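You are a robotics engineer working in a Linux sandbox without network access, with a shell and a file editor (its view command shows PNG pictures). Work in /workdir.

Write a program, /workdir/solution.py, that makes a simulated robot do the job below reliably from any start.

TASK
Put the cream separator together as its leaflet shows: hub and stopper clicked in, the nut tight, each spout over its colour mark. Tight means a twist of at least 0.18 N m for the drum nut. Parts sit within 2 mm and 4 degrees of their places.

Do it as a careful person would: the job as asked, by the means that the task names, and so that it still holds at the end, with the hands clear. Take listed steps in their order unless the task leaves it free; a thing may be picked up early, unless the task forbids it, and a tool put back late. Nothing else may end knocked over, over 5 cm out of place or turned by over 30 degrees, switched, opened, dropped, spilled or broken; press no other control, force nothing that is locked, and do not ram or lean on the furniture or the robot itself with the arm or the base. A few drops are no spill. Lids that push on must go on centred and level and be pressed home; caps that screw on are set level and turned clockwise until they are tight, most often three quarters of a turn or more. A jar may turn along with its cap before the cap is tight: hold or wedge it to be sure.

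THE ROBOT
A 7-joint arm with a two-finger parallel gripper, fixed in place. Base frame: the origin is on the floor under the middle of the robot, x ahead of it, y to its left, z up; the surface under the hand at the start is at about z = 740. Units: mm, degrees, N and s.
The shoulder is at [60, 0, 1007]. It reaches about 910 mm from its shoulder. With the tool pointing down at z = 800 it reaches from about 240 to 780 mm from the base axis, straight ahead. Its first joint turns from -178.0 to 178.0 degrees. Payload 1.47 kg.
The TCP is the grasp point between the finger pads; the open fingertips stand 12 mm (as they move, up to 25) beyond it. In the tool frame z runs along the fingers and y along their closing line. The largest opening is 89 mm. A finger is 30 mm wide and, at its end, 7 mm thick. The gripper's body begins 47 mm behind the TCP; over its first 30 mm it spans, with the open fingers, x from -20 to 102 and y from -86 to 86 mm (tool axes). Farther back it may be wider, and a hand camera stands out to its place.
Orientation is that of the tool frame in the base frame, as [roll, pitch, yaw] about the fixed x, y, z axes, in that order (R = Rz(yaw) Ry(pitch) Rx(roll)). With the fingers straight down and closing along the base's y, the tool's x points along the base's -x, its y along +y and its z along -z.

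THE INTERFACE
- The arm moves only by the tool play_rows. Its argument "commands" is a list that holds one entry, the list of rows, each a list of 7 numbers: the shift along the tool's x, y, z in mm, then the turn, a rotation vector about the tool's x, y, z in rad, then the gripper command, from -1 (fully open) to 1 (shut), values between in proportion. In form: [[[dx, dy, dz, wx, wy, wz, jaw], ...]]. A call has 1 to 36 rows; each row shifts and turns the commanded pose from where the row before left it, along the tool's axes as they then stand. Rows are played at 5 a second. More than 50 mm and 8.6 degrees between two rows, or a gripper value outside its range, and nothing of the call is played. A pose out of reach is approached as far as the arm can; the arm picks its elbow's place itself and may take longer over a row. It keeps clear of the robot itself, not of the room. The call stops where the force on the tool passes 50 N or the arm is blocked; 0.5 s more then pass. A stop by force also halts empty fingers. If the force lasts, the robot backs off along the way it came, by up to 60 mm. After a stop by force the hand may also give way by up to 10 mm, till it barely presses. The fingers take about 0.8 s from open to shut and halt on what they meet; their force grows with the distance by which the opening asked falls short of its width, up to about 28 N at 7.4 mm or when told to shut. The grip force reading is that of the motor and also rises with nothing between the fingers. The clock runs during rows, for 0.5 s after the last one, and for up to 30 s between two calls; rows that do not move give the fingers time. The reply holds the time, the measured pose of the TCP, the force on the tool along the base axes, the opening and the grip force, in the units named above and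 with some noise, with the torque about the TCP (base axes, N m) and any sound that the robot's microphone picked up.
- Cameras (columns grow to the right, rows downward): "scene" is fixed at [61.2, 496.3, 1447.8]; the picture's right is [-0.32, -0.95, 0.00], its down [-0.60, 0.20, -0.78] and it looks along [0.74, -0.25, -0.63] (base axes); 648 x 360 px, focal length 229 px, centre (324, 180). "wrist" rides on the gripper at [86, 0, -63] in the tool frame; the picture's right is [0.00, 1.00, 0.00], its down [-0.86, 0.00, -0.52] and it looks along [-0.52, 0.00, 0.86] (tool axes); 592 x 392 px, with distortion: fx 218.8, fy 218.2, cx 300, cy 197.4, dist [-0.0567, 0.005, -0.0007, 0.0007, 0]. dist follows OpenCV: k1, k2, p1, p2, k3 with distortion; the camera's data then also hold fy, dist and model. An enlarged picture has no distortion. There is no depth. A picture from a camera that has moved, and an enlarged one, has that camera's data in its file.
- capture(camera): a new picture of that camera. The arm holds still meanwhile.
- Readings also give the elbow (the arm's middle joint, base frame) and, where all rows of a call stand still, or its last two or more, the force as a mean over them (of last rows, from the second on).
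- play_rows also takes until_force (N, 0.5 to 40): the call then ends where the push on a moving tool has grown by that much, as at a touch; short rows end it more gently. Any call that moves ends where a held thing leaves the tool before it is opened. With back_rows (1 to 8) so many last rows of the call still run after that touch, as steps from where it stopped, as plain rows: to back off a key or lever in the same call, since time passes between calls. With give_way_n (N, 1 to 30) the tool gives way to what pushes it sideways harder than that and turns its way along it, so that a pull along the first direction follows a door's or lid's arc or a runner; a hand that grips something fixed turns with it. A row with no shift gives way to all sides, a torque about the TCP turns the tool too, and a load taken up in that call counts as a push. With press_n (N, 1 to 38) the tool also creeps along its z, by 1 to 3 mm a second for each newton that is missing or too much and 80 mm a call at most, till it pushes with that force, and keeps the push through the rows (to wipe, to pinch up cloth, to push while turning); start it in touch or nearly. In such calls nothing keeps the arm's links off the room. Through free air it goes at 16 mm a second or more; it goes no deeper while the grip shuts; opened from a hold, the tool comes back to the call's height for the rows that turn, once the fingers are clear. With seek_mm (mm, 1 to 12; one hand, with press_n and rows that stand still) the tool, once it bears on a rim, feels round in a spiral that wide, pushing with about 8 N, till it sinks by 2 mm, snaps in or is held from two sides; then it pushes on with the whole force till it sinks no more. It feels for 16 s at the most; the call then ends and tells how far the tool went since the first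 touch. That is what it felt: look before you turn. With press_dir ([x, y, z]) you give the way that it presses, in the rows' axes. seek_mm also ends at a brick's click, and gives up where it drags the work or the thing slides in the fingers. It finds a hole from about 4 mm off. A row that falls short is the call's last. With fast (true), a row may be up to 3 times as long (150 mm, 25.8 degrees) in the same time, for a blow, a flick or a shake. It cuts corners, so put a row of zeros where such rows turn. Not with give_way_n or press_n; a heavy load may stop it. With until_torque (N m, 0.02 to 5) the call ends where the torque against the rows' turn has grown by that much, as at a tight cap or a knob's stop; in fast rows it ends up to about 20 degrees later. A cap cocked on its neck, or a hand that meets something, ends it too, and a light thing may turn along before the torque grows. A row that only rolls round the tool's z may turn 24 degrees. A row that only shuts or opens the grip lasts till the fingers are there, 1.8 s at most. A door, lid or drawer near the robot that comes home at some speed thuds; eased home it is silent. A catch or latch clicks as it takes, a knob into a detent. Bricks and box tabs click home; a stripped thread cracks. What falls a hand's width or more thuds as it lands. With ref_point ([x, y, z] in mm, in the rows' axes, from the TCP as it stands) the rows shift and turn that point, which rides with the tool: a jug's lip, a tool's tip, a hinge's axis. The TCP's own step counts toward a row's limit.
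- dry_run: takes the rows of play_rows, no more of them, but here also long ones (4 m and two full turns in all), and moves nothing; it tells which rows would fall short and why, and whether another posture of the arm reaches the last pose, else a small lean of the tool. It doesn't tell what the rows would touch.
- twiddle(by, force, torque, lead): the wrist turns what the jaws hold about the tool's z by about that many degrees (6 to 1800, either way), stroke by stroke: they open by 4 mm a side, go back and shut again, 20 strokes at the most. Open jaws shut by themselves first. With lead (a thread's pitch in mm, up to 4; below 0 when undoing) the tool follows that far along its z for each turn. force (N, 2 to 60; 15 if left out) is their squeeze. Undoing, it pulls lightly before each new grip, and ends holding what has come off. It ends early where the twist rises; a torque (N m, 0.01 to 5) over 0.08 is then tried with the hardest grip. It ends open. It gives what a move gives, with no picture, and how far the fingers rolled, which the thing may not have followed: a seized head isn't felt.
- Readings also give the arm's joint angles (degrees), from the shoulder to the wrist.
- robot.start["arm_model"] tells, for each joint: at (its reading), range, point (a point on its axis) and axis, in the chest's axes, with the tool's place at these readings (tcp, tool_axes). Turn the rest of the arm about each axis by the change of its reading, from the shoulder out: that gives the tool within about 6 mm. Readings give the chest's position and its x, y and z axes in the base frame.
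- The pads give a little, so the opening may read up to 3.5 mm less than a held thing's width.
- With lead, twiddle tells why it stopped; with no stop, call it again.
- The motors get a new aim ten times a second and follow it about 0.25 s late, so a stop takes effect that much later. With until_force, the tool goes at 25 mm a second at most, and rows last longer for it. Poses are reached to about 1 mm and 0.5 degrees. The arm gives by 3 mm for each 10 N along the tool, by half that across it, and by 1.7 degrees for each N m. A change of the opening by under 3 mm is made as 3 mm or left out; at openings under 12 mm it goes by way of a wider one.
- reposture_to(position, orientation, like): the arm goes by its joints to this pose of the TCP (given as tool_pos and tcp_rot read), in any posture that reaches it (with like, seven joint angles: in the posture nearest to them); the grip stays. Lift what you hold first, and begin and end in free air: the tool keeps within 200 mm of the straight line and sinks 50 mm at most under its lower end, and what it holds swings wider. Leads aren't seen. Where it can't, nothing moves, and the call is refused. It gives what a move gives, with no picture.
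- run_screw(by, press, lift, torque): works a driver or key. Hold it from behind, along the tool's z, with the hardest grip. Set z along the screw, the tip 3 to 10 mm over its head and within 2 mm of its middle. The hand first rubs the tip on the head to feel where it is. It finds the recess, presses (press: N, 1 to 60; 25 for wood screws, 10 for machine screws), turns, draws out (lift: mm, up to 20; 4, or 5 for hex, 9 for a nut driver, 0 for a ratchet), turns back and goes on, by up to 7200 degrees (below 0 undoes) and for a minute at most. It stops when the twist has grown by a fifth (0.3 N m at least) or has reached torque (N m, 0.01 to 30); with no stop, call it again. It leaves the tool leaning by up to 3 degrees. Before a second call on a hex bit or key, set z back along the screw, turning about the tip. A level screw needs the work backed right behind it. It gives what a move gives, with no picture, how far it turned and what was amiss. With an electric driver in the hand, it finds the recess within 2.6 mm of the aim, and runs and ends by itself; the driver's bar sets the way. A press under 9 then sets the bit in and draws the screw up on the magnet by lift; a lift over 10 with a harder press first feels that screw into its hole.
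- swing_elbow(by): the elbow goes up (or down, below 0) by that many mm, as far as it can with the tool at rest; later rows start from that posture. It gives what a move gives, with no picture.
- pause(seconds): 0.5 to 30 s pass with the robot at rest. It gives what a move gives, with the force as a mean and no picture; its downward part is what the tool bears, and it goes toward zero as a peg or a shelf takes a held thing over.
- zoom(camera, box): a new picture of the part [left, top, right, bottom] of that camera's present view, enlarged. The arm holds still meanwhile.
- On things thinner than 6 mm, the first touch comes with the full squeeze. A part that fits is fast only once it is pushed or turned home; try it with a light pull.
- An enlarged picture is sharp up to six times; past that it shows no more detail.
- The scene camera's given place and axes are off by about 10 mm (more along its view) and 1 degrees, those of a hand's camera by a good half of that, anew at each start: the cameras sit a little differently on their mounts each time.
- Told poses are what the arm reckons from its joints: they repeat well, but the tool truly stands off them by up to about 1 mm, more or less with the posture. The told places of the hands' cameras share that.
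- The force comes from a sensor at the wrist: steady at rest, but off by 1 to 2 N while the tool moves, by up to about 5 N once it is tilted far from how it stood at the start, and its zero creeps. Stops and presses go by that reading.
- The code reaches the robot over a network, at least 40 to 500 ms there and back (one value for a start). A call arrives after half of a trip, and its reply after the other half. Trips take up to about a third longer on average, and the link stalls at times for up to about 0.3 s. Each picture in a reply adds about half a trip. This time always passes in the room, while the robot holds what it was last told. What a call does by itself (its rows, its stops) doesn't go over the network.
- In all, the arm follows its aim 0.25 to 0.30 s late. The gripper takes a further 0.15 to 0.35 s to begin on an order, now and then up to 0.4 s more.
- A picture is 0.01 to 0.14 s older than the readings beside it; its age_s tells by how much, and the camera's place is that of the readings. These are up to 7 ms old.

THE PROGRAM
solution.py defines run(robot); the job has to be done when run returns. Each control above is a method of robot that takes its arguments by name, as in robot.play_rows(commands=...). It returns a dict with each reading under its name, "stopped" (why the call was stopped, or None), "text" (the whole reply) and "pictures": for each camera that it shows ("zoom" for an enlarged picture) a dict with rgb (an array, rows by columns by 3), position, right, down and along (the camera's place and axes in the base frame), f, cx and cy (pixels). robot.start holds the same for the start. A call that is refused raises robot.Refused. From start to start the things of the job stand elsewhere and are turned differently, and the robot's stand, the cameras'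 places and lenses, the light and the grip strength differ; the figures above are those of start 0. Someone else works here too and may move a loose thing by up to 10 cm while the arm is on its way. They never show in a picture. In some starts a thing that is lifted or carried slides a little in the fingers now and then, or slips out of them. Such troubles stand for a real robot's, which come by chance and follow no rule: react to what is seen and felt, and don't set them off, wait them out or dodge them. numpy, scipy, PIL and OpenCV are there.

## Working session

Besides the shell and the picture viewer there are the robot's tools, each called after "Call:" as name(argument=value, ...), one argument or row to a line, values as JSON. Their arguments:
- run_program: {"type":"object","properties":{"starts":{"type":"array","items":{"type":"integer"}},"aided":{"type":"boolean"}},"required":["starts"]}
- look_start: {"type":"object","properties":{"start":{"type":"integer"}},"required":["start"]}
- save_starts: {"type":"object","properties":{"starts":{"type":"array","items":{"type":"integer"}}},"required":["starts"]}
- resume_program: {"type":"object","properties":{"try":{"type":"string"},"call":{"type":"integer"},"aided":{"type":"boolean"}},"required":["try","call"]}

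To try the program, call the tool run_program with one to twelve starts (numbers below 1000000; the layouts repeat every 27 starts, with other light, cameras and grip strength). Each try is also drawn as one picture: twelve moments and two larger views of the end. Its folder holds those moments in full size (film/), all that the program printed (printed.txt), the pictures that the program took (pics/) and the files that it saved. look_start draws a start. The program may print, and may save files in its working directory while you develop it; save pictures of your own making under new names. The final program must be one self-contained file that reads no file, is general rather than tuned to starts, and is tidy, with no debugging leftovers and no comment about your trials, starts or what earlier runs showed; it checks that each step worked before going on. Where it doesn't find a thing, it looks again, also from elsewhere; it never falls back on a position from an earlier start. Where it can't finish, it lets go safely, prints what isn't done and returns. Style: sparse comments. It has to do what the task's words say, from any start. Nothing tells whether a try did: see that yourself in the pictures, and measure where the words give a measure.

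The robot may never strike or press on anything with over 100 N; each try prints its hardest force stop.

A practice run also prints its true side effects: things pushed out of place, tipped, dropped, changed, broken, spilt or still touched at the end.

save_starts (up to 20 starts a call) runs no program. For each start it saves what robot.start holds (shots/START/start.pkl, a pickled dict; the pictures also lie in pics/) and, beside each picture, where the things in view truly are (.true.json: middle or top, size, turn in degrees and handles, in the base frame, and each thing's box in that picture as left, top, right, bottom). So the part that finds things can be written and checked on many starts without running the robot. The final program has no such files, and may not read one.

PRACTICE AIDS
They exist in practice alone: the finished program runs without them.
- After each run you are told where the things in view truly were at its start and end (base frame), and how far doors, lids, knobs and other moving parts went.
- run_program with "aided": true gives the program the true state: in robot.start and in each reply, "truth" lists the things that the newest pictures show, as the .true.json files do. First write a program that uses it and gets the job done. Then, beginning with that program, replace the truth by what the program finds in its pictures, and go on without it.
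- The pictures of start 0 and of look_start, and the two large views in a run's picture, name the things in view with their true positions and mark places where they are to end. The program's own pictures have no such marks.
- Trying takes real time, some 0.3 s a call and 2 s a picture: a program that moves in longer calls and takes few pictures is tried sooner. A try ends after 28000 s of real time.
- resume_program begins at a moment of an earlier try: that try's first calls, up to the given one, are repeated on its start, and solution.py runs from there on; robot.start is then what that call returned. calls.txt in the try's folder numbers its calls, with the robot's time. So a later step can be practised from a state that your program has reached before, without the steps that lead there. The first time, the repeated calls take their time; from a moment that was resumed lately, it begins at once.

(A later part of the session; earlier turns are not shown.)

```bash
cd /workdir; cat src/f_arm.py src/g_grips.py; cat dev/wrap.py
```

```text
# ---------------------------------------------------------------- the arm

FULLY_OPEN = 88.8


class Kinematics:
    """The arm's joints, for telling beforehand which poses it reaches."""

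    def __init__(self, start):
        model = start['arm_model']
        self.rest, self.limits = np.radians(model['at']), np.radians(model['range'])
        self.points, self.axes = np.array(model['point']) + start['chest position'], unit(model['axis'])
        self.tool = reported_pose(start)
        self.cross = np.cross(np.eye(3)[None], self.axes[:, None])
        self.shoulder = self.points[0]

    def forward(self, q):
        R, t = np.tile(np.eye(3), (len(q), 1, 1)), np.zeros((len(q), 3))
        points, axes = [], []
        for point, axis, K, a in zip(self.points, self.axes, self.cross, (q - self.rest).T[..., None, None]):
            points.append(R @ point + t)
            axes.append(R @ axis)
            R = R @ (np.eye(3) + np.sin(a) * K + (1 - np.cos(a)) * (K @ K))
            t = points[-1] - R @ point
        return R @ self.tool.p + t, R @ self.tool.R, np.stack(points, 1), np.stack(axes, 1)

    def solve(self, p, R, q=None):
        """Joint angles for the poses, elbow up, and how ill each suits the arm (inf: out of reach)."""
        p, R = np.reshape(p, (-1, 3)), np.reshape(R, (-1, 3, 3))
        fresh = q is None
        if fresh:
            q = np.tile(np.radians([0., 10, 0, 100, 0, 80, 0]), (len(p), 1))
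            q[:, 0] = np.radians(bearing(p - 240 * R[:, :, 2] - self.shoulder))
            q[:, 6] = q[:, 0] - np.arctan2(R[:, 1, 0] + R[:, 0, 1], R[:, 0, 0] - R[:, 1, 1])
        q, free = np.array(q, float).reshape(-1, 7), [0, 1, 3, 4, 5, 6]
        for _ in range(24):
            now, axes_now, points, axes = self.forward(q)
            error = np.c_[p - now, 250 * rotvec(R @ axes_now.transpose(0, 2, 1))]
            J = np.concatenate([np.cross(axes, now[:, None] - points), 250 * axes], 2)[:, free]
            step = np.linalg.solve(J @ J.transpose(0, 2, 1) + 100 * np.eye(6), J @ error[..., None])[..., 0]
            q[:, free] += step * np.minimum(1, .4 / (np.abs(step).max(1, keepdims=True) + 1e-9))
            q[:, :6] = np.clip(q[:, :6], *self.limits[:6].T)
        if fresh:
            q[:, 6] = np.radians(wrap(np.degrees(q[:, 6])))
        a = np.degrees(q)
        strain = sum(np.maximum(x, 0) ** 2 for x in (
            (np.abs(a[:, 6]) - 135) / 22, (a[:, 3] - 128) / 14, (35 - a[:, 3]) / 15, (np.abs(a[:, 4]) - 70) / 30,
            (22 - a[:, 5]) / 12, (a[:, 5] - 125) / 20, (190 - norm((points[:, 4] - self.shoulder)[:, :2])) / 50))
        return q, np.where((norm(error) < 1) & (np.abs(a[:, 6]) < 168), strain, np.inf)

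    def reach(self, poses):
        return self.solve([pose.p for pose in poses], [pose.R for pose in poses])

    def links(self, q):
        return self.forward(q[None])[2][0]


class Arm:
    def __init__(self, robot):
        self.robot = robot
        self.kinematics = Kinematics(robot.start)
        self.jaw, self.clicks, self.offset = -1., 0, Pose()
        self.note(robot.start)

    def note(self, reply):
        pose, self.opening = reported_pose(reply), reply['grip_width']
        self.aim = self.pose = Pose(pose.p + self.offset.p, self.offset.R @ pose.R)
        self.joints = np.radians(reply['joint angles'])
        self.force = np.array(reply.get('mean force', reply['wrist_force']), float)
        self.twist = reply['wrist_torque'][2]
        self.stopped = reply['stopped']
        self.clicks += any(line.startswith('heard') and ('snap' in line or 'click' in line)
                           for line in reply['text'].splitlines())

    def rows(self, poses, step, degrees=8.):
        rows, here = [], self.aim
        for pose in poses:
            twist = rotvec(here.R.T @ pose.R)
            count = int(max(norm(pose.p - here.p) / step, np.degrees(norm(twist)) / degrees)) + 1
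            for i in range(count):
                shift = (pose.p - here.p) @ here.R @ spin(twist * i / count) / count
                rows.append([*shift, *twist / count, self.jaw])
            here = pose
        return rows

    def play(self, rows, **options):
        """Plays the rows; tells whether they ran to their end."""
        for i in range(0, len(rows), 36):
            part, aim = np.array(rows[i:i + 36], float), self.aim
            self.note(self.robot.play_rows(commands=[part.tolist()], **options))
            if self.stopped:
                break
            for row in part:
                aim = aim * Pose(row[:3], spin(row[3:6]))
            # Rows go on from the commanded pose, which the measured one only scatters about.
            off, twist = self.pose.p - aim.p, rotvec(self.pose.R @ aim.R.T)
            if norm(off) < 2.2 and np.degrees(norm(twist)) < 1:
                share = .3 * (np.abs(part[:, :3]).sum() > 2)
                self.aim = Pose(aim.p + share * off, spin(share * twist) @ aim.R)
        return not self.stopped

    def move(self, *poses, step=20.):
        return self.play(self.rows(poses, step))

    def shift(self, d):
        return self.move(self.aim.shifted(d), step=10.)

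    def trim(self, pose):
        """The joints scatter a little at each move: steps on until they happen to stand very near the pose."""
        for _ in range(12):
            off = pose.p - self.pose.p
            if norm(off[:2]) < .35 and abs(off[2]) < .8:
                break
            self.play([[*(.5 * off @ self.pose.R), 0, 0, 0, self.jaw]])

    def ease_off(self, direction, slowly, then):
        """Moves along a direction, slowly at first."""
        near, far = (self.aim.shifted(direction * d) for d in (slowly, then))
        self.play(self.rows([near], slowly / 4) + self.rows([far], 10.))

    def feel(self, *poses, force=3., step=2.):
        """Moves slowly until the tool meets something; tells whether it did."""
        return not self.play(self.rows(poses, step, 2.), until_force=force)

    def rest(self, rows=1, **options):
        self.play([[0, 0, 0, 0, 0, 0, self.jaw]] * rows, **options)

    def grip(self, opening):
        self.jaw = float(np.clip(1 - 2 * opening / FULLY_OPEN, -1, 1))
        for _ in range(3):
            self.rest()
            if not self.stopped:
                break

    def jump(self, pose, joints):
        angles = Rotation.from_matrix(pose.R).as_euler('xyz', degrees=True)
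        try:
            self.note(self.robot.reposture_to(
                position=pose.p.tolist(), orientation=angles.tolist(), like=np.degrees(joints).tolist()))
        except self.robot.Refused:
            return False
        return not self.stopped


# ---------------------------------------------------------------- ways to take a part

class Grip(NamedTuple):
    radius: float     # of the point between the pads
    height: float     # of that point over the part's base
    reaches: tuple    # how far the finger ends may go beyond that point
    width: float
    slack: float      # how much wider the fingers come in
    lean: float       # the most that the hand may lean about the closing line
    cost: float = 0.

    @property
    def opening(self):
        return self.width + self.slack

    @property
    def parting(self):
        """The opening at which the part is let go."""
        return 0. if self.slack < 0 else 14. if self.shallow and self.radius else self.width + 8

    @property
    def shallow(self):
        """So low a rim that the fingers have to go right down to the surface."""
        return self.reaches[-1] <= 3


RIM = Grip(0, 2, (6, 4, 2), 50, 8, 12)
RAISED_RIM = Grip(0, 1.4, (10, 8), 50, 10, 0, 2)
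BORE = Grip(0, 0, (3.3,), 14, -14, 32)
GRIPS = {
    HUB: [Grip(0, 52, (14, 9, 6), 18, 16, 80), Grip(0, 68, (9,), 16, 16, 80, 1), Grip(0, 42, (9, 6), 18, 16, 80, 4)],
    GASKET: [Grip(26.7, 3, (3,), 8.8, 7.2, 0)],
    DISC: [RIM, RAISED_RIM, Grip(0, 2, (4, 2), 50, 8, 40, 8)],
    NECKED: [RIM, RAISED_RIM, Grip(0, 22, (3.5,), 24.6, 10, 20, 2)],
    HOOD: [Grip(0, 22, (15, 10), 62, 12, 40), Grip(0, 51, (5.5,), 35, 10, 20, 2)],
    NUT: [Grip(0, 9, (7, 5), 34, 10, 36)],
    SKIM: [Grip(55.2, 36, (20, 16, 12), 4.6, 16, 30)],
    CREAM: [Grip(55.2, 36, (20, 14), 4.6, 16, 30)],
    CHAMBER: [Grip(55.2, 26, (14,), 4.6, 16, 48)],
    FLOAT: [Grip(0, 12, (5,), 48, 10, 36)],
    BOWL: [Grip(0, 21, (9,), 21.6, 14, 16), Grip(77.8, 60, (11,), 4.5, 16, 36, 3)],
    STOPPER: [Grip(0, 60, (9, 6.5, 4.5), 22, 12, 72), Grip(0, 32, (6, 4), 10.4, 14, 0, 5)],
}


# An overturned part may first be set down at these tilts; a disc is rolled upright from there.
HALFWAY = {DISC: (30, 55, 68, 76), NECKED: (30, 55, 66, 76), HOOD: (90,), NUT: (90,), FLOAT: (90,)}


class Grasp(NamedTuple):
    grip: Grip
    tool: Pose        # in the part's frame
    reach: float
    cost: float


def grasps(thing):
    """All the ways to take the thing as it lies."""
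    up = thing.pose.R[2]
    upright, lying = up[2] > .6, abs(up[2]) <= .6
    if not lying:
        up = UP * np.sign(up[2])
    found = []
    for grip in GRIPS[thing.shape]:
        turns = range(0, 360 if grip.radius else 180, 15)
        if upright:
            leans = [lean for lean in range(-80, 81, 4) if abs(lean) <= grip.lean
                     and (abs(lean) < 10 or lean % 8 == 0 or abs(lean) > grip.lean - 4)]
        elif lying:
            turns = [bearing(up) + 90 + roll for roll in (0, -12, 12, -24, 24, -36, 36)]
            leans = [side * lean for lean in range(30, 151, 6) for side in (-1, 1)]
        else:
            leans = [side * lean for lean in range(112, 141, 4) for side in (-1, 1)]
        for yaw, lean, flip, reach in product(turns, leans, (0, 180), grip.reaches if upright or not grip.shallow else ()):
            R = tool_down(yaw - 90, lean) @ turn(UP, flip)
            slope = np.arctan2(-R[:, 0] @ up, -R[:, 2] @ up)
            if abs(slope) > np.radians(62 if lying else 69):
                continue
            overturn = (thing.shape in HALFWAY and not upright) * abs((-lean if flip else lean) - 12)
            if overturn > 130:
                continue
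            sine, cosine = max(abs(np.sin(slope)), 1e-6), np.cos(slope)
            side = np.clip(15 - reach * (1 - .6 * cosine) / sine, 0, 10)
            if grip.shallow:
                side = np.clip(15 - (reach - 1.7) / sine, 0, 13.5)
            depth = (reach - (15 - side) * sine) / cosine
            pad = np.array([np.sign(slope) * side, 0, finger_tip(grip.width) - depth])
            cost = grip.cost + (np.degrees(slope) / (.45 * grip.lean + 6 if upright else 40)) ** 2
            cost += overturn / 10 + 1.5 * grip.reaches.index(reach) + (abs(R[:, 1] @ up) / .3) ** 2
            found.append(Grasp(grip, Pose(heading(yaw) * grip.radius + UP * grip.height - R @ pad, R), reach, cost))
    return found


def cheapest(costs, extra):
    """The index with the least sum of cost and extra(index), working out few extras; None if all are infinite."""
    best, least = None, np.inf
    for i in np.argsort(costs):
        if costs[i] >= least:
            break
        total = costs[i] + extra(i)
        if total < least:
            best, least = i, total
    return best, least


def crowding(gap, least, ample):
    return np.inf if gap < least else 8 * max(1 - (gap - least) / (ample - least), 0) ** 2


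# ================= development wrapper (not part of the final program)
import pickle, time, traceback
NAMES={'separator housing':HOUSING,'rubber gasket':GASKET,'cone disc':DISC,'long necked disc':NECKED,'drum hood':HOOD,'skim milk spout':SKIM,'cream spout':CREAM,'float chamber':CHAMBER,'hollow float':FLOAT,'milk bowl':BOWL,'drum nut':NUT,'drum hub':HUB,'milk stopper':STOPPER}
class DEV: t0=time.time(); truth=[]; time=0; n=0; job=None; pics=[]
import builtins
def log(*a):
    with open('log.txt','a') as f: builtins.print('[%4.0f|%3d]'%(DEV.time,DEV.n),*a,file=f)
def print(*a):
    log('!!',*a)
    if not a[0].startswith(('Trying','Laying')): builtins.print(a[0][:90])
def r1(x): return np.round(x,1).tolist()
class Spy:
    def __init__(s,robot): s._r=robot
    def __getattr__(s,k):
        f=getattr(s._r,k)
        if k in('start','Refused'): return f
        def g(**kw):
            d=f(**kw); DEV.n+=1
            if d.get('truth') and k=='zoom': DEV.truth=d['truth']
            DEV.time=d.get('time_s',DEV.time)
            extra=[l for l in d['text'].split('\n') if l.startswith(('heard','fingers rolled','strokes'))]
            if extra or (d.get('stopped') and not('until_force' in kw and 'changed by as much' in d['stopped'])): log('     .',k,DEV.n,(d.get('stopped') or '')[:70],extra,d.get('tool_pos'),'F',d.get('wrist_force'),'w',d.get('grip_width'))
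            if k=='zoom': DEV.pics.append((DEV.n,d['pictures']['zoom'],DEV.job.arm.opening,d.get('truth')))
            return d
        return g
def terr(shape,pose):
    c=[]
    for t in DEV.truth:
        if NAMES.get(t['name']) is shape:
            m=np.array(t['centre'])-(27.5*heading(t['yaw']-90) if shape.has_chute else 0); c.append((norm(pose(shape.middle)-m),pose(shape.middle)-m,t))
    if not c: return 'no truth'
    _,d,t=min(c,key=lambda x:x[0])
    return 'err %s tilt %.1f/%d'%(r1(d),pose.tilt,t['tilt'])+(' yaw %.1f'%wrap(bearing(pose.R[:,0])-t['yaw']+90) if shape.has_chute else '')
def draw(view,items,name):
    im=np.ascontiguousarray(cv2.resize(np.clip(view.rgb,0,255).astype(np.uint8)[...,::-1],None,fx=1.5,fy=1.5,interpolation=cv2.INTER_CUBIC)); items=[tuple(i) for i in items]
    for k,(sh,po) in enumerate(items):
        p,uv,n,w=view.outline(sh,po,items[:k]+items[k+1:])
        for (u,v),ww in zip(uv,w): cv2.circle(im,(int(((u+.5)*1.5-.5)*16),int(((v+.5)*1.5-.5)*16)),16,(255,0,255) if ww>.55 else (255,255,0),-1,cv2.LINE_AA,4)
    cv2.imwrite('o%03d_%s.jpg'%(DEV.n,name.replace(' ','_')),im)
def hook(name,cls=Job):
    def deco(after):
        f=getattr(cls,name)
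        def g(self,*a,**k):
            r=f(self,*a,**k)
            try: after(self,r,*a,**k)
            except Exception: log(traceback.format_exc())
            return r
        setattr(cls,name,g)
    return deco
@hook('align_camera')
def _(j,r,*a): log('camera',r1(j.camera.fix.p),r1(np.degrees(rotvec(j.camera.fix.R))),'base',r1(j.scene.base.p),terr(HOUSING,j.scene.base))
@hook('get_bearings')
def _(j,r): log('register',r1(j.camera.told.p),r1(j.arm.offset.p),np.degrees(rotvec(j.arm.offset.R)).round(2))
@hook('survey')
def _(j,views,*a):
    T={}
    for n,p,w,tr in DEV.pics[-len(views):]:
        for t in tr or []: T[t['name'],tuple(t['centre'])]=t
    DEV.truth=list(T.values())
    log('survey; boards',[(r1(b.p[:2]),r1(bearing(b.R[:,0]))) for b in j.scene.boards],'screens',[r1(b.local(s[0].p)[:2]) for b,s in zip(j.scene.boards+j.scene.boards[1:],j.scene.screens)])
    if len(j.steps)==16: save(j,'state0.pkl')
    for t in j.scene.loose: log('   ',t.shape.name,r1(t.middle),'%.2f'%t.score,terr(*t))
@hook('search')
def _(j,r,shapes,*a): log('search',[s.name for s in shapes],[(t.shape.name,r1(t.middle),'%.2f'%t.score,terr(*t)) for t in r])
@hook('plan')
def _(j,r,thing,seats=()):
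    w,c=r
    if w is None: return log('  plan',thing.shape.name,None)
    T=thing.pose*w.tool; log('  plan',thing.shape.name,'cost %.1f'%c,'w',w.grip.width,'lean %.0f'%angle(w.tool.axis,-UP),'tool tilt %.0f'%angle(T.axis,-UP),r1(T.p),'q',np.degrees(j.kinematics.reach([T])[0][0]).round().astype(int).tolist())
_settle=settle
def settle(*a,**k):
    DEV.settled=_settle(*a,**k); return DEV.settled
_confirm=Job.confirm
def confirm(j,thing):
    try:
        r=_confirm(j,thing); log('  confirm',thing.shape.name,'moved %.1f'%r,'%.2f'%DEV.settled.score,terr(*thing)); draw(thing.views[0],[thing]+j.scene.others(thing)+j.scene.pegs,'see_'+thing.shape.name); return r
    except Mishap:
        log('  confirm FAILED %.2f'%DEV.settled.score,terr(*DEV.settled)); draw(DEV.settled.views[0],[DEV.settled],'miss_'+thing.shape.name); raise
Job.confirm=confirm
@hook('close_on')
def _(j,r,thing,way): tool=thing.pose*way.tool; log('  gripped w',j.arm.opening,'reach',way.reach,'short %.1f'%((tool.p-j.arm.pose.p)@tool.axis),'q',np.degrees(j.arm.joints).round().astype(int).tolist())
_polish=polish
def polish(*a,**k):
    DEV.best=_polish(*a,**k); return DEV.best
_sight=Job.sight_held
def sight_held(j,view):
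    old=j.held.pose; r=_sight(j,view); sh,po=j.held
    log('  held %.2f'%DEV.best.score,'shift',r1(po(sh.middle)-old(sh.middle)),'turn %.1f'%angle(po.axis,old.axis),terr(sh,view.tool*po)); DEV.hv=view; return r
Job.sight_held=sight_held
DEV.moves=[]
for _n in('move','feel'):
    def _w(f,_n=_n):
        def g(arm,*poses,**k):
            a=arm.pose; r=f(arm,*poses,**k)
            if poses: DEV.moves.append((DEV.n,_n,a.p,a.R,poses[-1].p,poses[-1].R,arm.pose.p,arm.pose.R,arm.force,arm.stopped))
            return r
        return g
    setattr(Arm,_n,_w(getattr(Arm,_n)))
_fit=fit
def fit(*a,**k):
    DEV.fitted=_fit(*a,**k); return DEV.fitted
@hook('place_tower')
def _(j,r,views,*a,**k):
    log('  tower',r,'%.2f'%DEV.fitted[1],r1(j.scene.base.p),terr(HOUSING,j.scene.base))
    if views: draw(views[-1],j.scene.others()+list(k.get('others',())),'tower')
@hook('lower')
def _(j,r,h,*a): log('  lowered',r,[r1(m[6]-j.goal(h).p) for m in DEV.moves if m[1]=='feel' and m[0]>DEV.sighted],'F',r1(j.arm.force),'w',j.arm.opening)
@hook('sight')
def _(j,r,*a): DEV.sighted=DEV.n
@hook('inspect')
def _(j,r,shape,h):
    t,ok=r; log('  inspect',ok,'%.2f'%t.score,r1(t.pose.p-j.scene.base.p-UP*h),terr(*t),'views',len(t.views)); draw(t.views[-1],[t],'inspect_'+shape.name)
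@hook('gauge')
def _(j,r,*a):
    s=j.scene; log('  gauge',[(int(bearing(v.pose.p-s.base.p)-j.azimuth(s.base.p)),int(angle(v.pose.p-s.base((0,0,s.top/2)),UP))) for v in r],terr(HOUSING,s.base)[:22],' '.join('%s %+.1f%+.1f'%(a.name[:7],*b.p[:2]) for a,b in s.showing if a in ROAMING))
@hook('nudge')
def _(j,r,sh,seat,off): log('  nudge %.0f'%off,r1(seat-j.scene.base.p))
@hook('pinch_gasket')
def _(j,r,p,off): log('  pinched',r1(off))
@hook('centre_gasket')
def _(j,r,*a): log('  centred',r)
@hook('roll_down')
def _(j,r,pose): log('  rolled from %.0f'%pose.tilt,'F',r1(j.arm.force))
@hook('lay_down')
def _(j,r,*a): log('  laid',r1(j.arm.pose.p),'tool tilt %.0f'%angle(j.arm.pose.axis,-UP))
@hook('touch')
def _(j,r,pose,level): log('  touch',level,'%+.1f'%r)
@hook('find_mark')
def _(j,r,shape):
    r=j.marks[shape][1]; h=[t for t in DEV.truth if t['name']=='separator housing']; log('  mark %.1f'%r,'rel %.1f'%wrap(r-h[0]['yaw']+90) if h else '')
@hook('holds_twist')
def _(j,r): log('  twist',r)
SHAPES={v.name:v for v in NAMES.values()}
def save(j,name=None):
    s=j.scene; P=lambda p:(p.p,p.R); st=j.start
    pickle.dump(dict(told=P(j.camera.told),offset=P(j.arm.offset),start={k:v for k,v in st.items()},fix=P(j.camera.fix),boards=[P(b) for b in s.boards],borders=[P(b) for b in s.borders],screens=[(P(a),b) for a,b in s.screens],base=P(s.base),
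        built=[(a.name,P(b)) for a,b in s.built],loose=[(t.shape.name,P(t.pose),t.score) for t in s.loose],marks={k.name:(P(Pose(v[0])),v[1]) for k,v in j.marks.items()}),open(name or 'state%d.pkl'%DEV.n,'wb'))
def restore(j,d):
    if 'told' in d: j.camera.told=Pose(*d['told']); j.arm.offset=Pose(*d['offset'])
    s=j.scene; j.camera.fix=Pose(*d['fix']); s.boards=[Pose(*b) for b in d['boards']]; s.borders=[Pose(*b) for b in d['borders']]; s.screens=[(Pose(*a),b) for a,b in d['screens']]
    s.base=Pose(*d['base']); s.built=[(SHAPES[a],Pose(*b)) for a,b in d['built']]; s.loose=[Thing(SHAPES[a],Pose(*b),c) for a,b,c in d['loose']]; s.unknown_top=None
    j.marks={SHAPES[k]:(v[0][0],v[1]) for k,v in d['marks'].items()}; j.steps=STEPS[len(s.built)-1:]
@hook('mount')
def _(j,r,shape,h): log('== MOUNTED',shape.name,h,'call',DEV.n); save(j)
_run=run
def run(robot):
    init=Job.__init__
    def init2(j,r):
        DEV.job=j
        if 'RESUME' in globals():
            now=r.start; d=pickle.load(open(RESUME if isinstance(RESUME,str) else RESUME[min(RESUME,key=lambda t:abs(t-now['time_s']))],'rb')); r.start=d['start']; init(j,r); j.arm.note(now); j.arm.jaw=max(-1.,1-2*j.arm.opening/88.8); restore(j,d); j.arm.note(now); j.get_bearings=lambda:None
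            j.survey=lambda *a,**k:j.__dict__.pop('survey')
        else: init(j,r)
        j.start=r.start
        if 'tweak' in globals(): tweak(j)
    Job.__init__=init2
    try: _run(Spy(robot))
    except Exception: log(traceback.format_exc()); builtins.print('CRASH')
    finally:
        Job.__init__=init
        j=DEV.job; pickle.dump(dict(moves=DEV.moves,pics=DEV.pics,start=j.start,told=(j.camera.told.p,j.camera.told.R),fix=(j.camera.fix.p,j.camera.fix.R)),open('pics.pkl','wb')); log('end, real %.0f s'%(time.time()-DEV.t0))
```

```bash
cd /workdir; cat src/b_shapes.py; dev/lg 055_start23 574 700 | cut -c1-200 | head -150
```

```text
# ---------------------------------------------------------------- shapes of the parts

class Shape:
    """A body of revolution, given by its section (radius, height), counter-clockwise, and bars fixed to it.

    `rests` are the tilts at which it usually lies, `falls` those at which it may also lie after a fall.
    """

    def __init__(self, name, colour, section, bars=(), bar_frame=Pose(), rests=(0,), falls=()):
        self.name, self.colour, self.rests, self.falls = name, colour, rests, falls
        self.bars, self.bar_frame = np.array(bars, float).reshape(-1, 2, 3), bar_frame
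        self.has_chute = bool(bars and section)
        self.a = np.array(section, float).reshape(-1, 2)
        self.b = np.roll(self.a, -1, 0)
        self.normal = unit((self.b - self.a)[:, ::-1] * [1, -1])
        self.radius, self.height = self.a.max(0) if section else np.abs(self.bars).max((0, 1))[::2]
        self.middle = np.array([0, 0, self.height / 2])
        self.extent = np.hypot(self.radius, self.height / 2)
        self.step = np.clip(self.radius / 9, 2, 5)
        rows = [*self._round_creases(), *self._bar_creases()]
        self.crease, self.tangent, *self.faces, self.bend = map(np.array, zip(*rows))
        self.skin, self.skin_normal = self._make_skin(self.step * 1.6)
        self.cloud = self._make_cloud()
        self.bounds = np.array([[self.cloud.min(0), self.cloud.max(0)]])
        self.girth = np.array([self.a[self.a[:, 1] >= z - 1, 0].max(initial=0) for z in range(int(self.height) + 1)])
        self.sketches = None

    def _round_creases(self):
        """Points on the creases: place, direction, the two faces' normals and the angle between them."""
        for (r, z), m, n in zip(self.a, np.roll(self.normal, 1, 0), self.normal):
            bend = np.degrees(np.arctan2(m[0] * n[1] - m[1] * n[0], m @ n))
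            if r > 0 and abs(bend) > 12:
                for out in heading(np.linspace(0, 360, int(max(16, 2 * np.pi * r / self.step)), endpoint=False)):
                    yield out * r + UP * z, np.cross(UP, out), out * m[0] + UP * m[1], out * n[0] + UP * n[1], bend

    def _bar_creases(self):
        axes = self.bar_frame.R.T
        for box, k, i, j in product(self.bars, range(3), (0, 1), (0, 1)):
            length = box[1, k] - box[0, k]
            count = int(length / (self.step + length / 60) + .4)
            for t in (np.arange(count) + .5) / max(count, 1):
                p = np.roll([box[0, k] + t * length, box[i, k - 2], box[j, k - 1]], k)
                yield self.bar_frame(p), axes[k], axes[k - 2] * (2 * i - 1), axes[k - 1] * (2 * j - 1), 90.

    def _make_skin(self, step):
        points, normals = [np.zeros((0, 3))], [np.zeros((0, 3))]
        for a, b, n in zip(self.a, self.b, self.normal):
            count = int(norm(b - a) / step + .7)
            for r, z in a + (b - a) * ((np.arange(count) + .5) / max(count, 1))[:, None]:
                if r > 0:
                    out = heading(np.linspace(0, 360, int(2 * np.pi * r / step) + 3)[1:])
                    points.append(out * r + UP * z)
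                    normals.append(out * n[0] + UP * n[1])
        return np.vstack(points), np.vstack(normals)

    def _make_cloud(self):
        points = np.vstack([self.crease[self.bend > 0], self.skin])
        return points[np.unique(np.round(points / (1.5 * self.step)), axis=0, return_index=True)[1]]

    def blocks(self, points, eye):
        """Whether the body lies between each point and the eye (both in its own frame)."""
        d = eye - points
        nr, nz = self.normal.T
        gap = np.sum(self.normal * self.a, 1) - nz * points[:, 2:]
        slope = nz * d[:, 2:]
        A = nr ** 2 * np.sum(d[:, :2] ** 2, 1)[:, None] - slope ** 2
        B = nr ** 2 * np.sum(d[:, :2] * points[:, :2], 1)[:, None] + gap * slope
        C = nr ** 2 * np.sum(points[:, :2] ** 2, 1)[:, None] - gap ** 2
        root = np.sqrt(np.maximum(B * B - A * C, 0))
        t = (np.stack([root, -root]) - B) / np.where(np.abs(A) < 1e-9, 1e-9, A)
        r = np.hypot(points[:, :1] + t * d[:, :1], points[:, 1:2] + t * d[:, 1:2]) - self.a[:, 0]
        z = points[:, 2:] + t * d[:, 2:] - self.a[:, 1]
        along = z * nr - r * nz
        on = (np.abs(r * nr + z * nz) < .01) & (along >= 0) & (along <= norm(self.b - self.a))
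        hit = (on & (t > 0) & (t < 1)).any((0, 2))
        return hit | boxes_block(self.bars, self.bar_frame.local(points), self.bar_frame.local(eye))

    def edges(self, eye):
        """Points, directions and weights of the edges that show from the eye."""
        front = [np.sum(f * (eye - self.crease), 1) > 0 for f in self.faces]
        outline = (front[0] != front[1]) & (self.bend > 0)
        keep = outline | (front[0] & front[1] & (np.abs(self.bend) > 30))
        inner = np.where(self.bend > 0, .5, .2) * np.minimum(np.abs(self.bend) / 90, 1) ** 2
        points, tangents = [self.crease[keep]], [self.tangent[keep]]
        lifts, weights = [unit(self.faces[0] + self.faces[1])[keep]], [np.where(outline, 1, inner)[keep]]
        for a, b, n in zip(self.a, self.b, self.normal):
            count = int(norm(b - a) / self.step + .3)
            cosine = n @ (a - [0, eye[2]]) / max(n[0] * np.hypot(eye[0], eye[1]), 1e-9)
            if count and n[0] > .05 and abs(cosine) < 1:
                rz = a + (b - a) * ((np.arange(count) + .5) / count)[:, None]
                for side in (-1, 1):
                    out = heading(bearing(eye) + side * np.degrees(np.arccos(cosine)))
                    points.append(out * rz[:, :1] + UP * rz[:, 1:])
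                    tangents.append(np.tile(UP * n[0] - out * n[1], (count, 1)))
                    lifts.append(np.tile(out * n[0] + UP * n[1], (count, 1)))
                    weights.append(np.ones(count))
        points, tangents, lifts, weights = map(np.concatenate, (points, tangents, lifts, weights))
        keep = ~self.blocks(points + .2 * lifts, eye)
        return points[keep], tangents[keep], weights[keep]

    def surface(self, eye):
        points = (self.skin + .2 * self.skin_normal)[np.sum(self.skin_normal * unit(eye - self.skin), 1) > .3]
        points = points[::len(points) // 120 + 1]
        return points[~self.blocks(points, eye)]

    def sketch(self, degrees):
        """A few edge points, their directions and surface points, as seen that far off the axis."""
        if self.sketches is None:
            rows = []
            for a in np.radians(np.arange(3, 180, 6)):
                eye = self.middle + 350 * np.array([np.sin(a), 0, np.cos(a)])
                (p, t, w), skin = self.edges(eye), self.surface(eye)
                w = np.cumsum(w * (norm(p[:, :2]) < self.radius + .1) * norm(np.cross(t, unit(eye - p))))
                pick = np.searchsorted(w, (np.arange(44) + .5) / 44 * w[-1])
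                spread = np.linspace(0, len(skin) - 1, 16).astype(int)
                rows.append(np.vstack([p[pick], p[pick] + .5 * t[pick], skin[spread]]) - self.middle)
            self.sketches = np.float32(rows)
        return self.sketches[np.minimum(degrees // 6, 29).astype(int)]

    def lowest(self, R):
        """Height of the lowest point over the body's origin, for an orientation."""
        return np.min(self.a[:, 1] * R[2, 2] - self.a[:, 0] * np.sqrt(max(1 - R[2, 2] ** 2, 0)))


SPIGOT = [(50.3, 6), (50.3, 0), (52.2, 0), (54.1, 2), (54.1, 6.3), (57.5, 6.3)]
SPOUT = [(36, 6)] + SPIGOT + [(57.5, 42), (54.7, 42), (54.7, 9), (38.5, 9), (38.5, 20.3), (36, 20.3)]
CHUTE = [[(0, 7.7, 0), (56, 9.9, 14.3)], [(0, -9.9, 0), (56, -7.7, 14.3)]], Pose((56, 0, 10.5), turn(Y_AXIS, 6))
CONE = [(23.5, 0), (25, 0), (25, 2.8), (13, 16.2), (12, 16.2)]

HOUSING = Shape('housing', 'red', [
    (0, 0), (76, 0), (76, 10), (57.15, 81), (57.15, 96), (54.5, 96), (54.5, 78.2), (10, 78.2), (10, 84.3),
    (3.9, 84.3), (3.9, 99.2), (3.05, 100.2), (0, 100.2)])
HUB = Shape('hub', 'grey', [
    (4.2, 16), (4.2, 1), (5, 0), (31, 0), (31, 8), (25.8, 8), (25.8, 9.8), (12, 9.8), (12, 23.7), (8.9, 23.7),
    (8.9, 60), (7.8, 60), (7.8, 80), (0, 80), (0, 16)], rests=(0, 108))
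GASKET = Shape('gasket', 'red', [(27, 0), (31, 0), (31, 4), (27, 4)])
DISC = Shape('cone disc', 'grey', CONE + [(12, 18), (9.6, 18), (9.6, 13.9), (12, 13.9)], falls=(130, 180))
NECKED = Shape('long necked disc', 'blue', CONE + [(12, 24), (9.6, 24), (9.6, 13.9), (12, 13.9)], falls=(122, 180))
HOOD = Shape('hood', 'grey', [
    (27.7, 0), (31.1, 0), (31.1, 30), (17.1, 45), (17.1, 54), (13.6, 54), (13.6, 44), (27.7, 29)], falls=(90, 180))
NUT = Shape('nut', 'yellow', [(8.6, 0), (17, 0), (17, 12), (8.6, 12)], falls=(90,))
SKIM = Shape('skim milk spout', 'grey', SPOUT, *CHUTE)
CREAM = Shape('cream spout', 'yellow', SPOUT, *CHUTE)
CHAMBER = Shape('float chamber', 'grey', [(0, 6)] + SPIGOT + [
    (57.5, 32), (54.7, 32), (54.7, 9), (28.5, 9), (28.5, 15), (26.2, 15), (26.2, 9), (0, 9)])
FLOAT = Shape('float', 'red', [(0, 0), (21, 0), (24, 3), (24, 13), (21, 16), (0, 16)], falls=(90,))
BOWL = Shape('milk bowl', 'grey', [(0, 6)] + SPIGOT + [
    (80, 46.5), (80, 66), (77, 66), (77, 47.5), (55, 9), (10.8, 9), (10.8, 25), (5.8, 25), (5.8, 9), (0, 9)])
STOPPER = Shape('stopper', 'blue', [
    (0, 0), (4, 0), (5.3, 2), (5.3, 12), (8.2, 12), (8.2, 16), (5.2, 16), (5.2, 50), (8, 50), (11, 53), (11, 67),
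    (8, 70), (0, 70)], rests=(0, 90))
# These sit with some play, so their places are measured.
ROAMING = HOOD, SKIM, CREAM, CHAMBER, FLOAT, BOWL, STOPPER
PEG = Shape('peg', 'warm', [(0, 0), (12, 0), (12, 21), (7, 21), (7, 27), (0, 27)])
PEGS = [(x, -10.5, 0) for x in (-129, -43, 43, 129)] + [(x, -111, 0) for x in (-129, -43)]
SLAB = [(-164.5, -159.5, -10), (164.5, 159.5, 0)]
BOARDS = [Shape('drum board', 'green', (), [SLAB, [(26, -144, 0), (32, -78, 8)], [(54, -144, 0), (60, -78, 8)]]),
          Shape('spout board', 'green', (), [SLAB, [(121, -34, 0), (149, -6, 15)]])]

[576] tower True 0.60 [405.4,427.9,740.2] err [-1.6,-0.1,0.3] tilt 0.0/0
[576] gauge [(-50,29),(39,29)] err [-1.7,-0.2,0.3] skim mi +0.3+0.8 cream s +0.3+0.1 float c -0.2+0.3 float +0.1-0.3
[576] == MOUNTED float 171 call 576
[576] plan milk bowl cost 1.3 w 21.6 lean 4 tool tilt 3 [608.5,304.5,788.4]
[579] confirm milk bowl moved 1.7 0.75 err [-1.2,-0.9,0.0] tilt 0.0/0
[583] gripped w 21.7 reach 9 short -0.2
[586] held 0.62 shift [-0.1,-0.1,-0.3] turn 0.1 err [-0.8,0.1,0.5] tilt 0.2/0
[586] tower True 0.62 [405.4,428.2,740.2] err [-1.6,0.2,0.3] tilt 0.0/0
[588] held 0.61 shift [-0.1,0.0,-0.1] turn 0.1 err [-1.2,-0.4,-0.0] tilt 0.1/0
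[588] tower True 0.66 [405.5,427.7,740.2] err [-1.5,-0.3,0.3] tilt 0.0/0
[590] held 0.62 shift [0.0,0.0,0.0] turn 0.0 err [-0.4,-0.6,0.1] tilt 0.1/0
[590] tower True 0.64 [405.7,427.5,740.2] err [-1.3,-0.5,0.3] tilt 0.0/0
[592] lowered True [[0.0,-0.5,-0.9]] F [0.1,-0.1,-0.5] w 21.7
[595] tower False 0.00 [405.7,427.5,740.2] err [-1.3,-0.5,0.3] tilt 0.0/0
[595] inspect True 0.63 [-0.2,0.2,0.0] err [-1.5,-0.4,0.2] tilt 0.0/0 views 1
[600] tower True 0.49 [405.7,427.6,740.2] err [-1.3,-0.4,0.3] tilt 0.0/0
[600] gauge [(-65,29),(55,29)] err [-1.5,-0.4,0.3] skim mi +0.3-0.2 cream s +0.2-0.5 float c +0.0+0.2 milk bo +0.1+0.4
[600] == MOUNTED milk bowl 188 call 600
[600] plan stopper cost 8.6 w 22 lean 66 tool tilt 23 [635.8,165.9,786.6]
[604] confirm stopper moved 3.5 0.47 no truth
[604] plan stopper cost 6.2 w 22 lean 66 tool tilt 23 [636.3,169.6,785.3]
[606] confirm stopper moved 0.2 0.55 no truth
[610] gripped w 21.7 reach 4.5 short -0.2
[614] held 0.71 shift [1.1,-0.1,-0.5] turn 1.4 no truth
[614] tower True 0.47 [405.8,427.2,740.2] err [-1.2,-0.8,0.3] tilt 0.0/0
[616] held 0.75 shift [-0.4,-0.0,0.2] turn 0.1 no truth
[616] tower True 0.59 [405.8,427.0,740.2] err [-1.2,-1.0,0.3] tilt 0.0/0
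[618] lowered True [[0.6,0.5,0.6]] F [0.5,0.5,2.0] w 21.7
[621] tower True 0.37 [405.6,426.9,740.2] err [-1.4,-1.1,0.3] tilt 0.0/0
[621] inspect True 0.80 [-1.0,0.9,-0.0] no truth views 1
[628] touch 268.5 +1.2
[652] . play_rows 652 ['heard: snap'] [407.4,429.3,1033.0] F [-1.8,-2.5,24.4] w 0.0
[659] tower True 0.44 [405.1,428.1,740.2] err [-1.9,0.1,0.3] tilt 0.0/0
[659] gauge [(-65,29),(70,29)] err [-1.4,-0.4,0.3] skim mi +0.5-0.3 cream s +1.1-0.8 float c -0.2+0.5 milk bo -0.6+1.3 stopper -0.7+1.3
[670] nudge 120 [0.0,0.0,198.5]
[675] tower True 0.39 [405.5,426.8,740.2] err [-1.5,-1.2,0.3] tilt 0.0/0
[675] gauge [(-65,29),(69,29)] err [-1.1,-0.6,0.3] skim mi +0.3-0.1 cream s +0.8-0.5 float c -0.3+0.6 milk bo -0.2+0.3 stopper -0.6+0.8
[682] nudge 129 [0.2,-0.4,198.5]
[687] tower True 0.45 [405.5,427.7,740.2] err [-1.5,-0.3,0.3] tilt 0.0/0
[687] gauge [(-65,29),(69,29)] err [-1.7,-0.0,0.3] skim mi +0.6-0.3 cream s +1.1-0.7 float c -0.1+0.6 milk bo +0.3-0.2 stopper -0.1+0.3
[687] == MOUNTED stopper 198.5 call 687
[687] !! The cream separator is put together.
[688] end,real 3276 s
```

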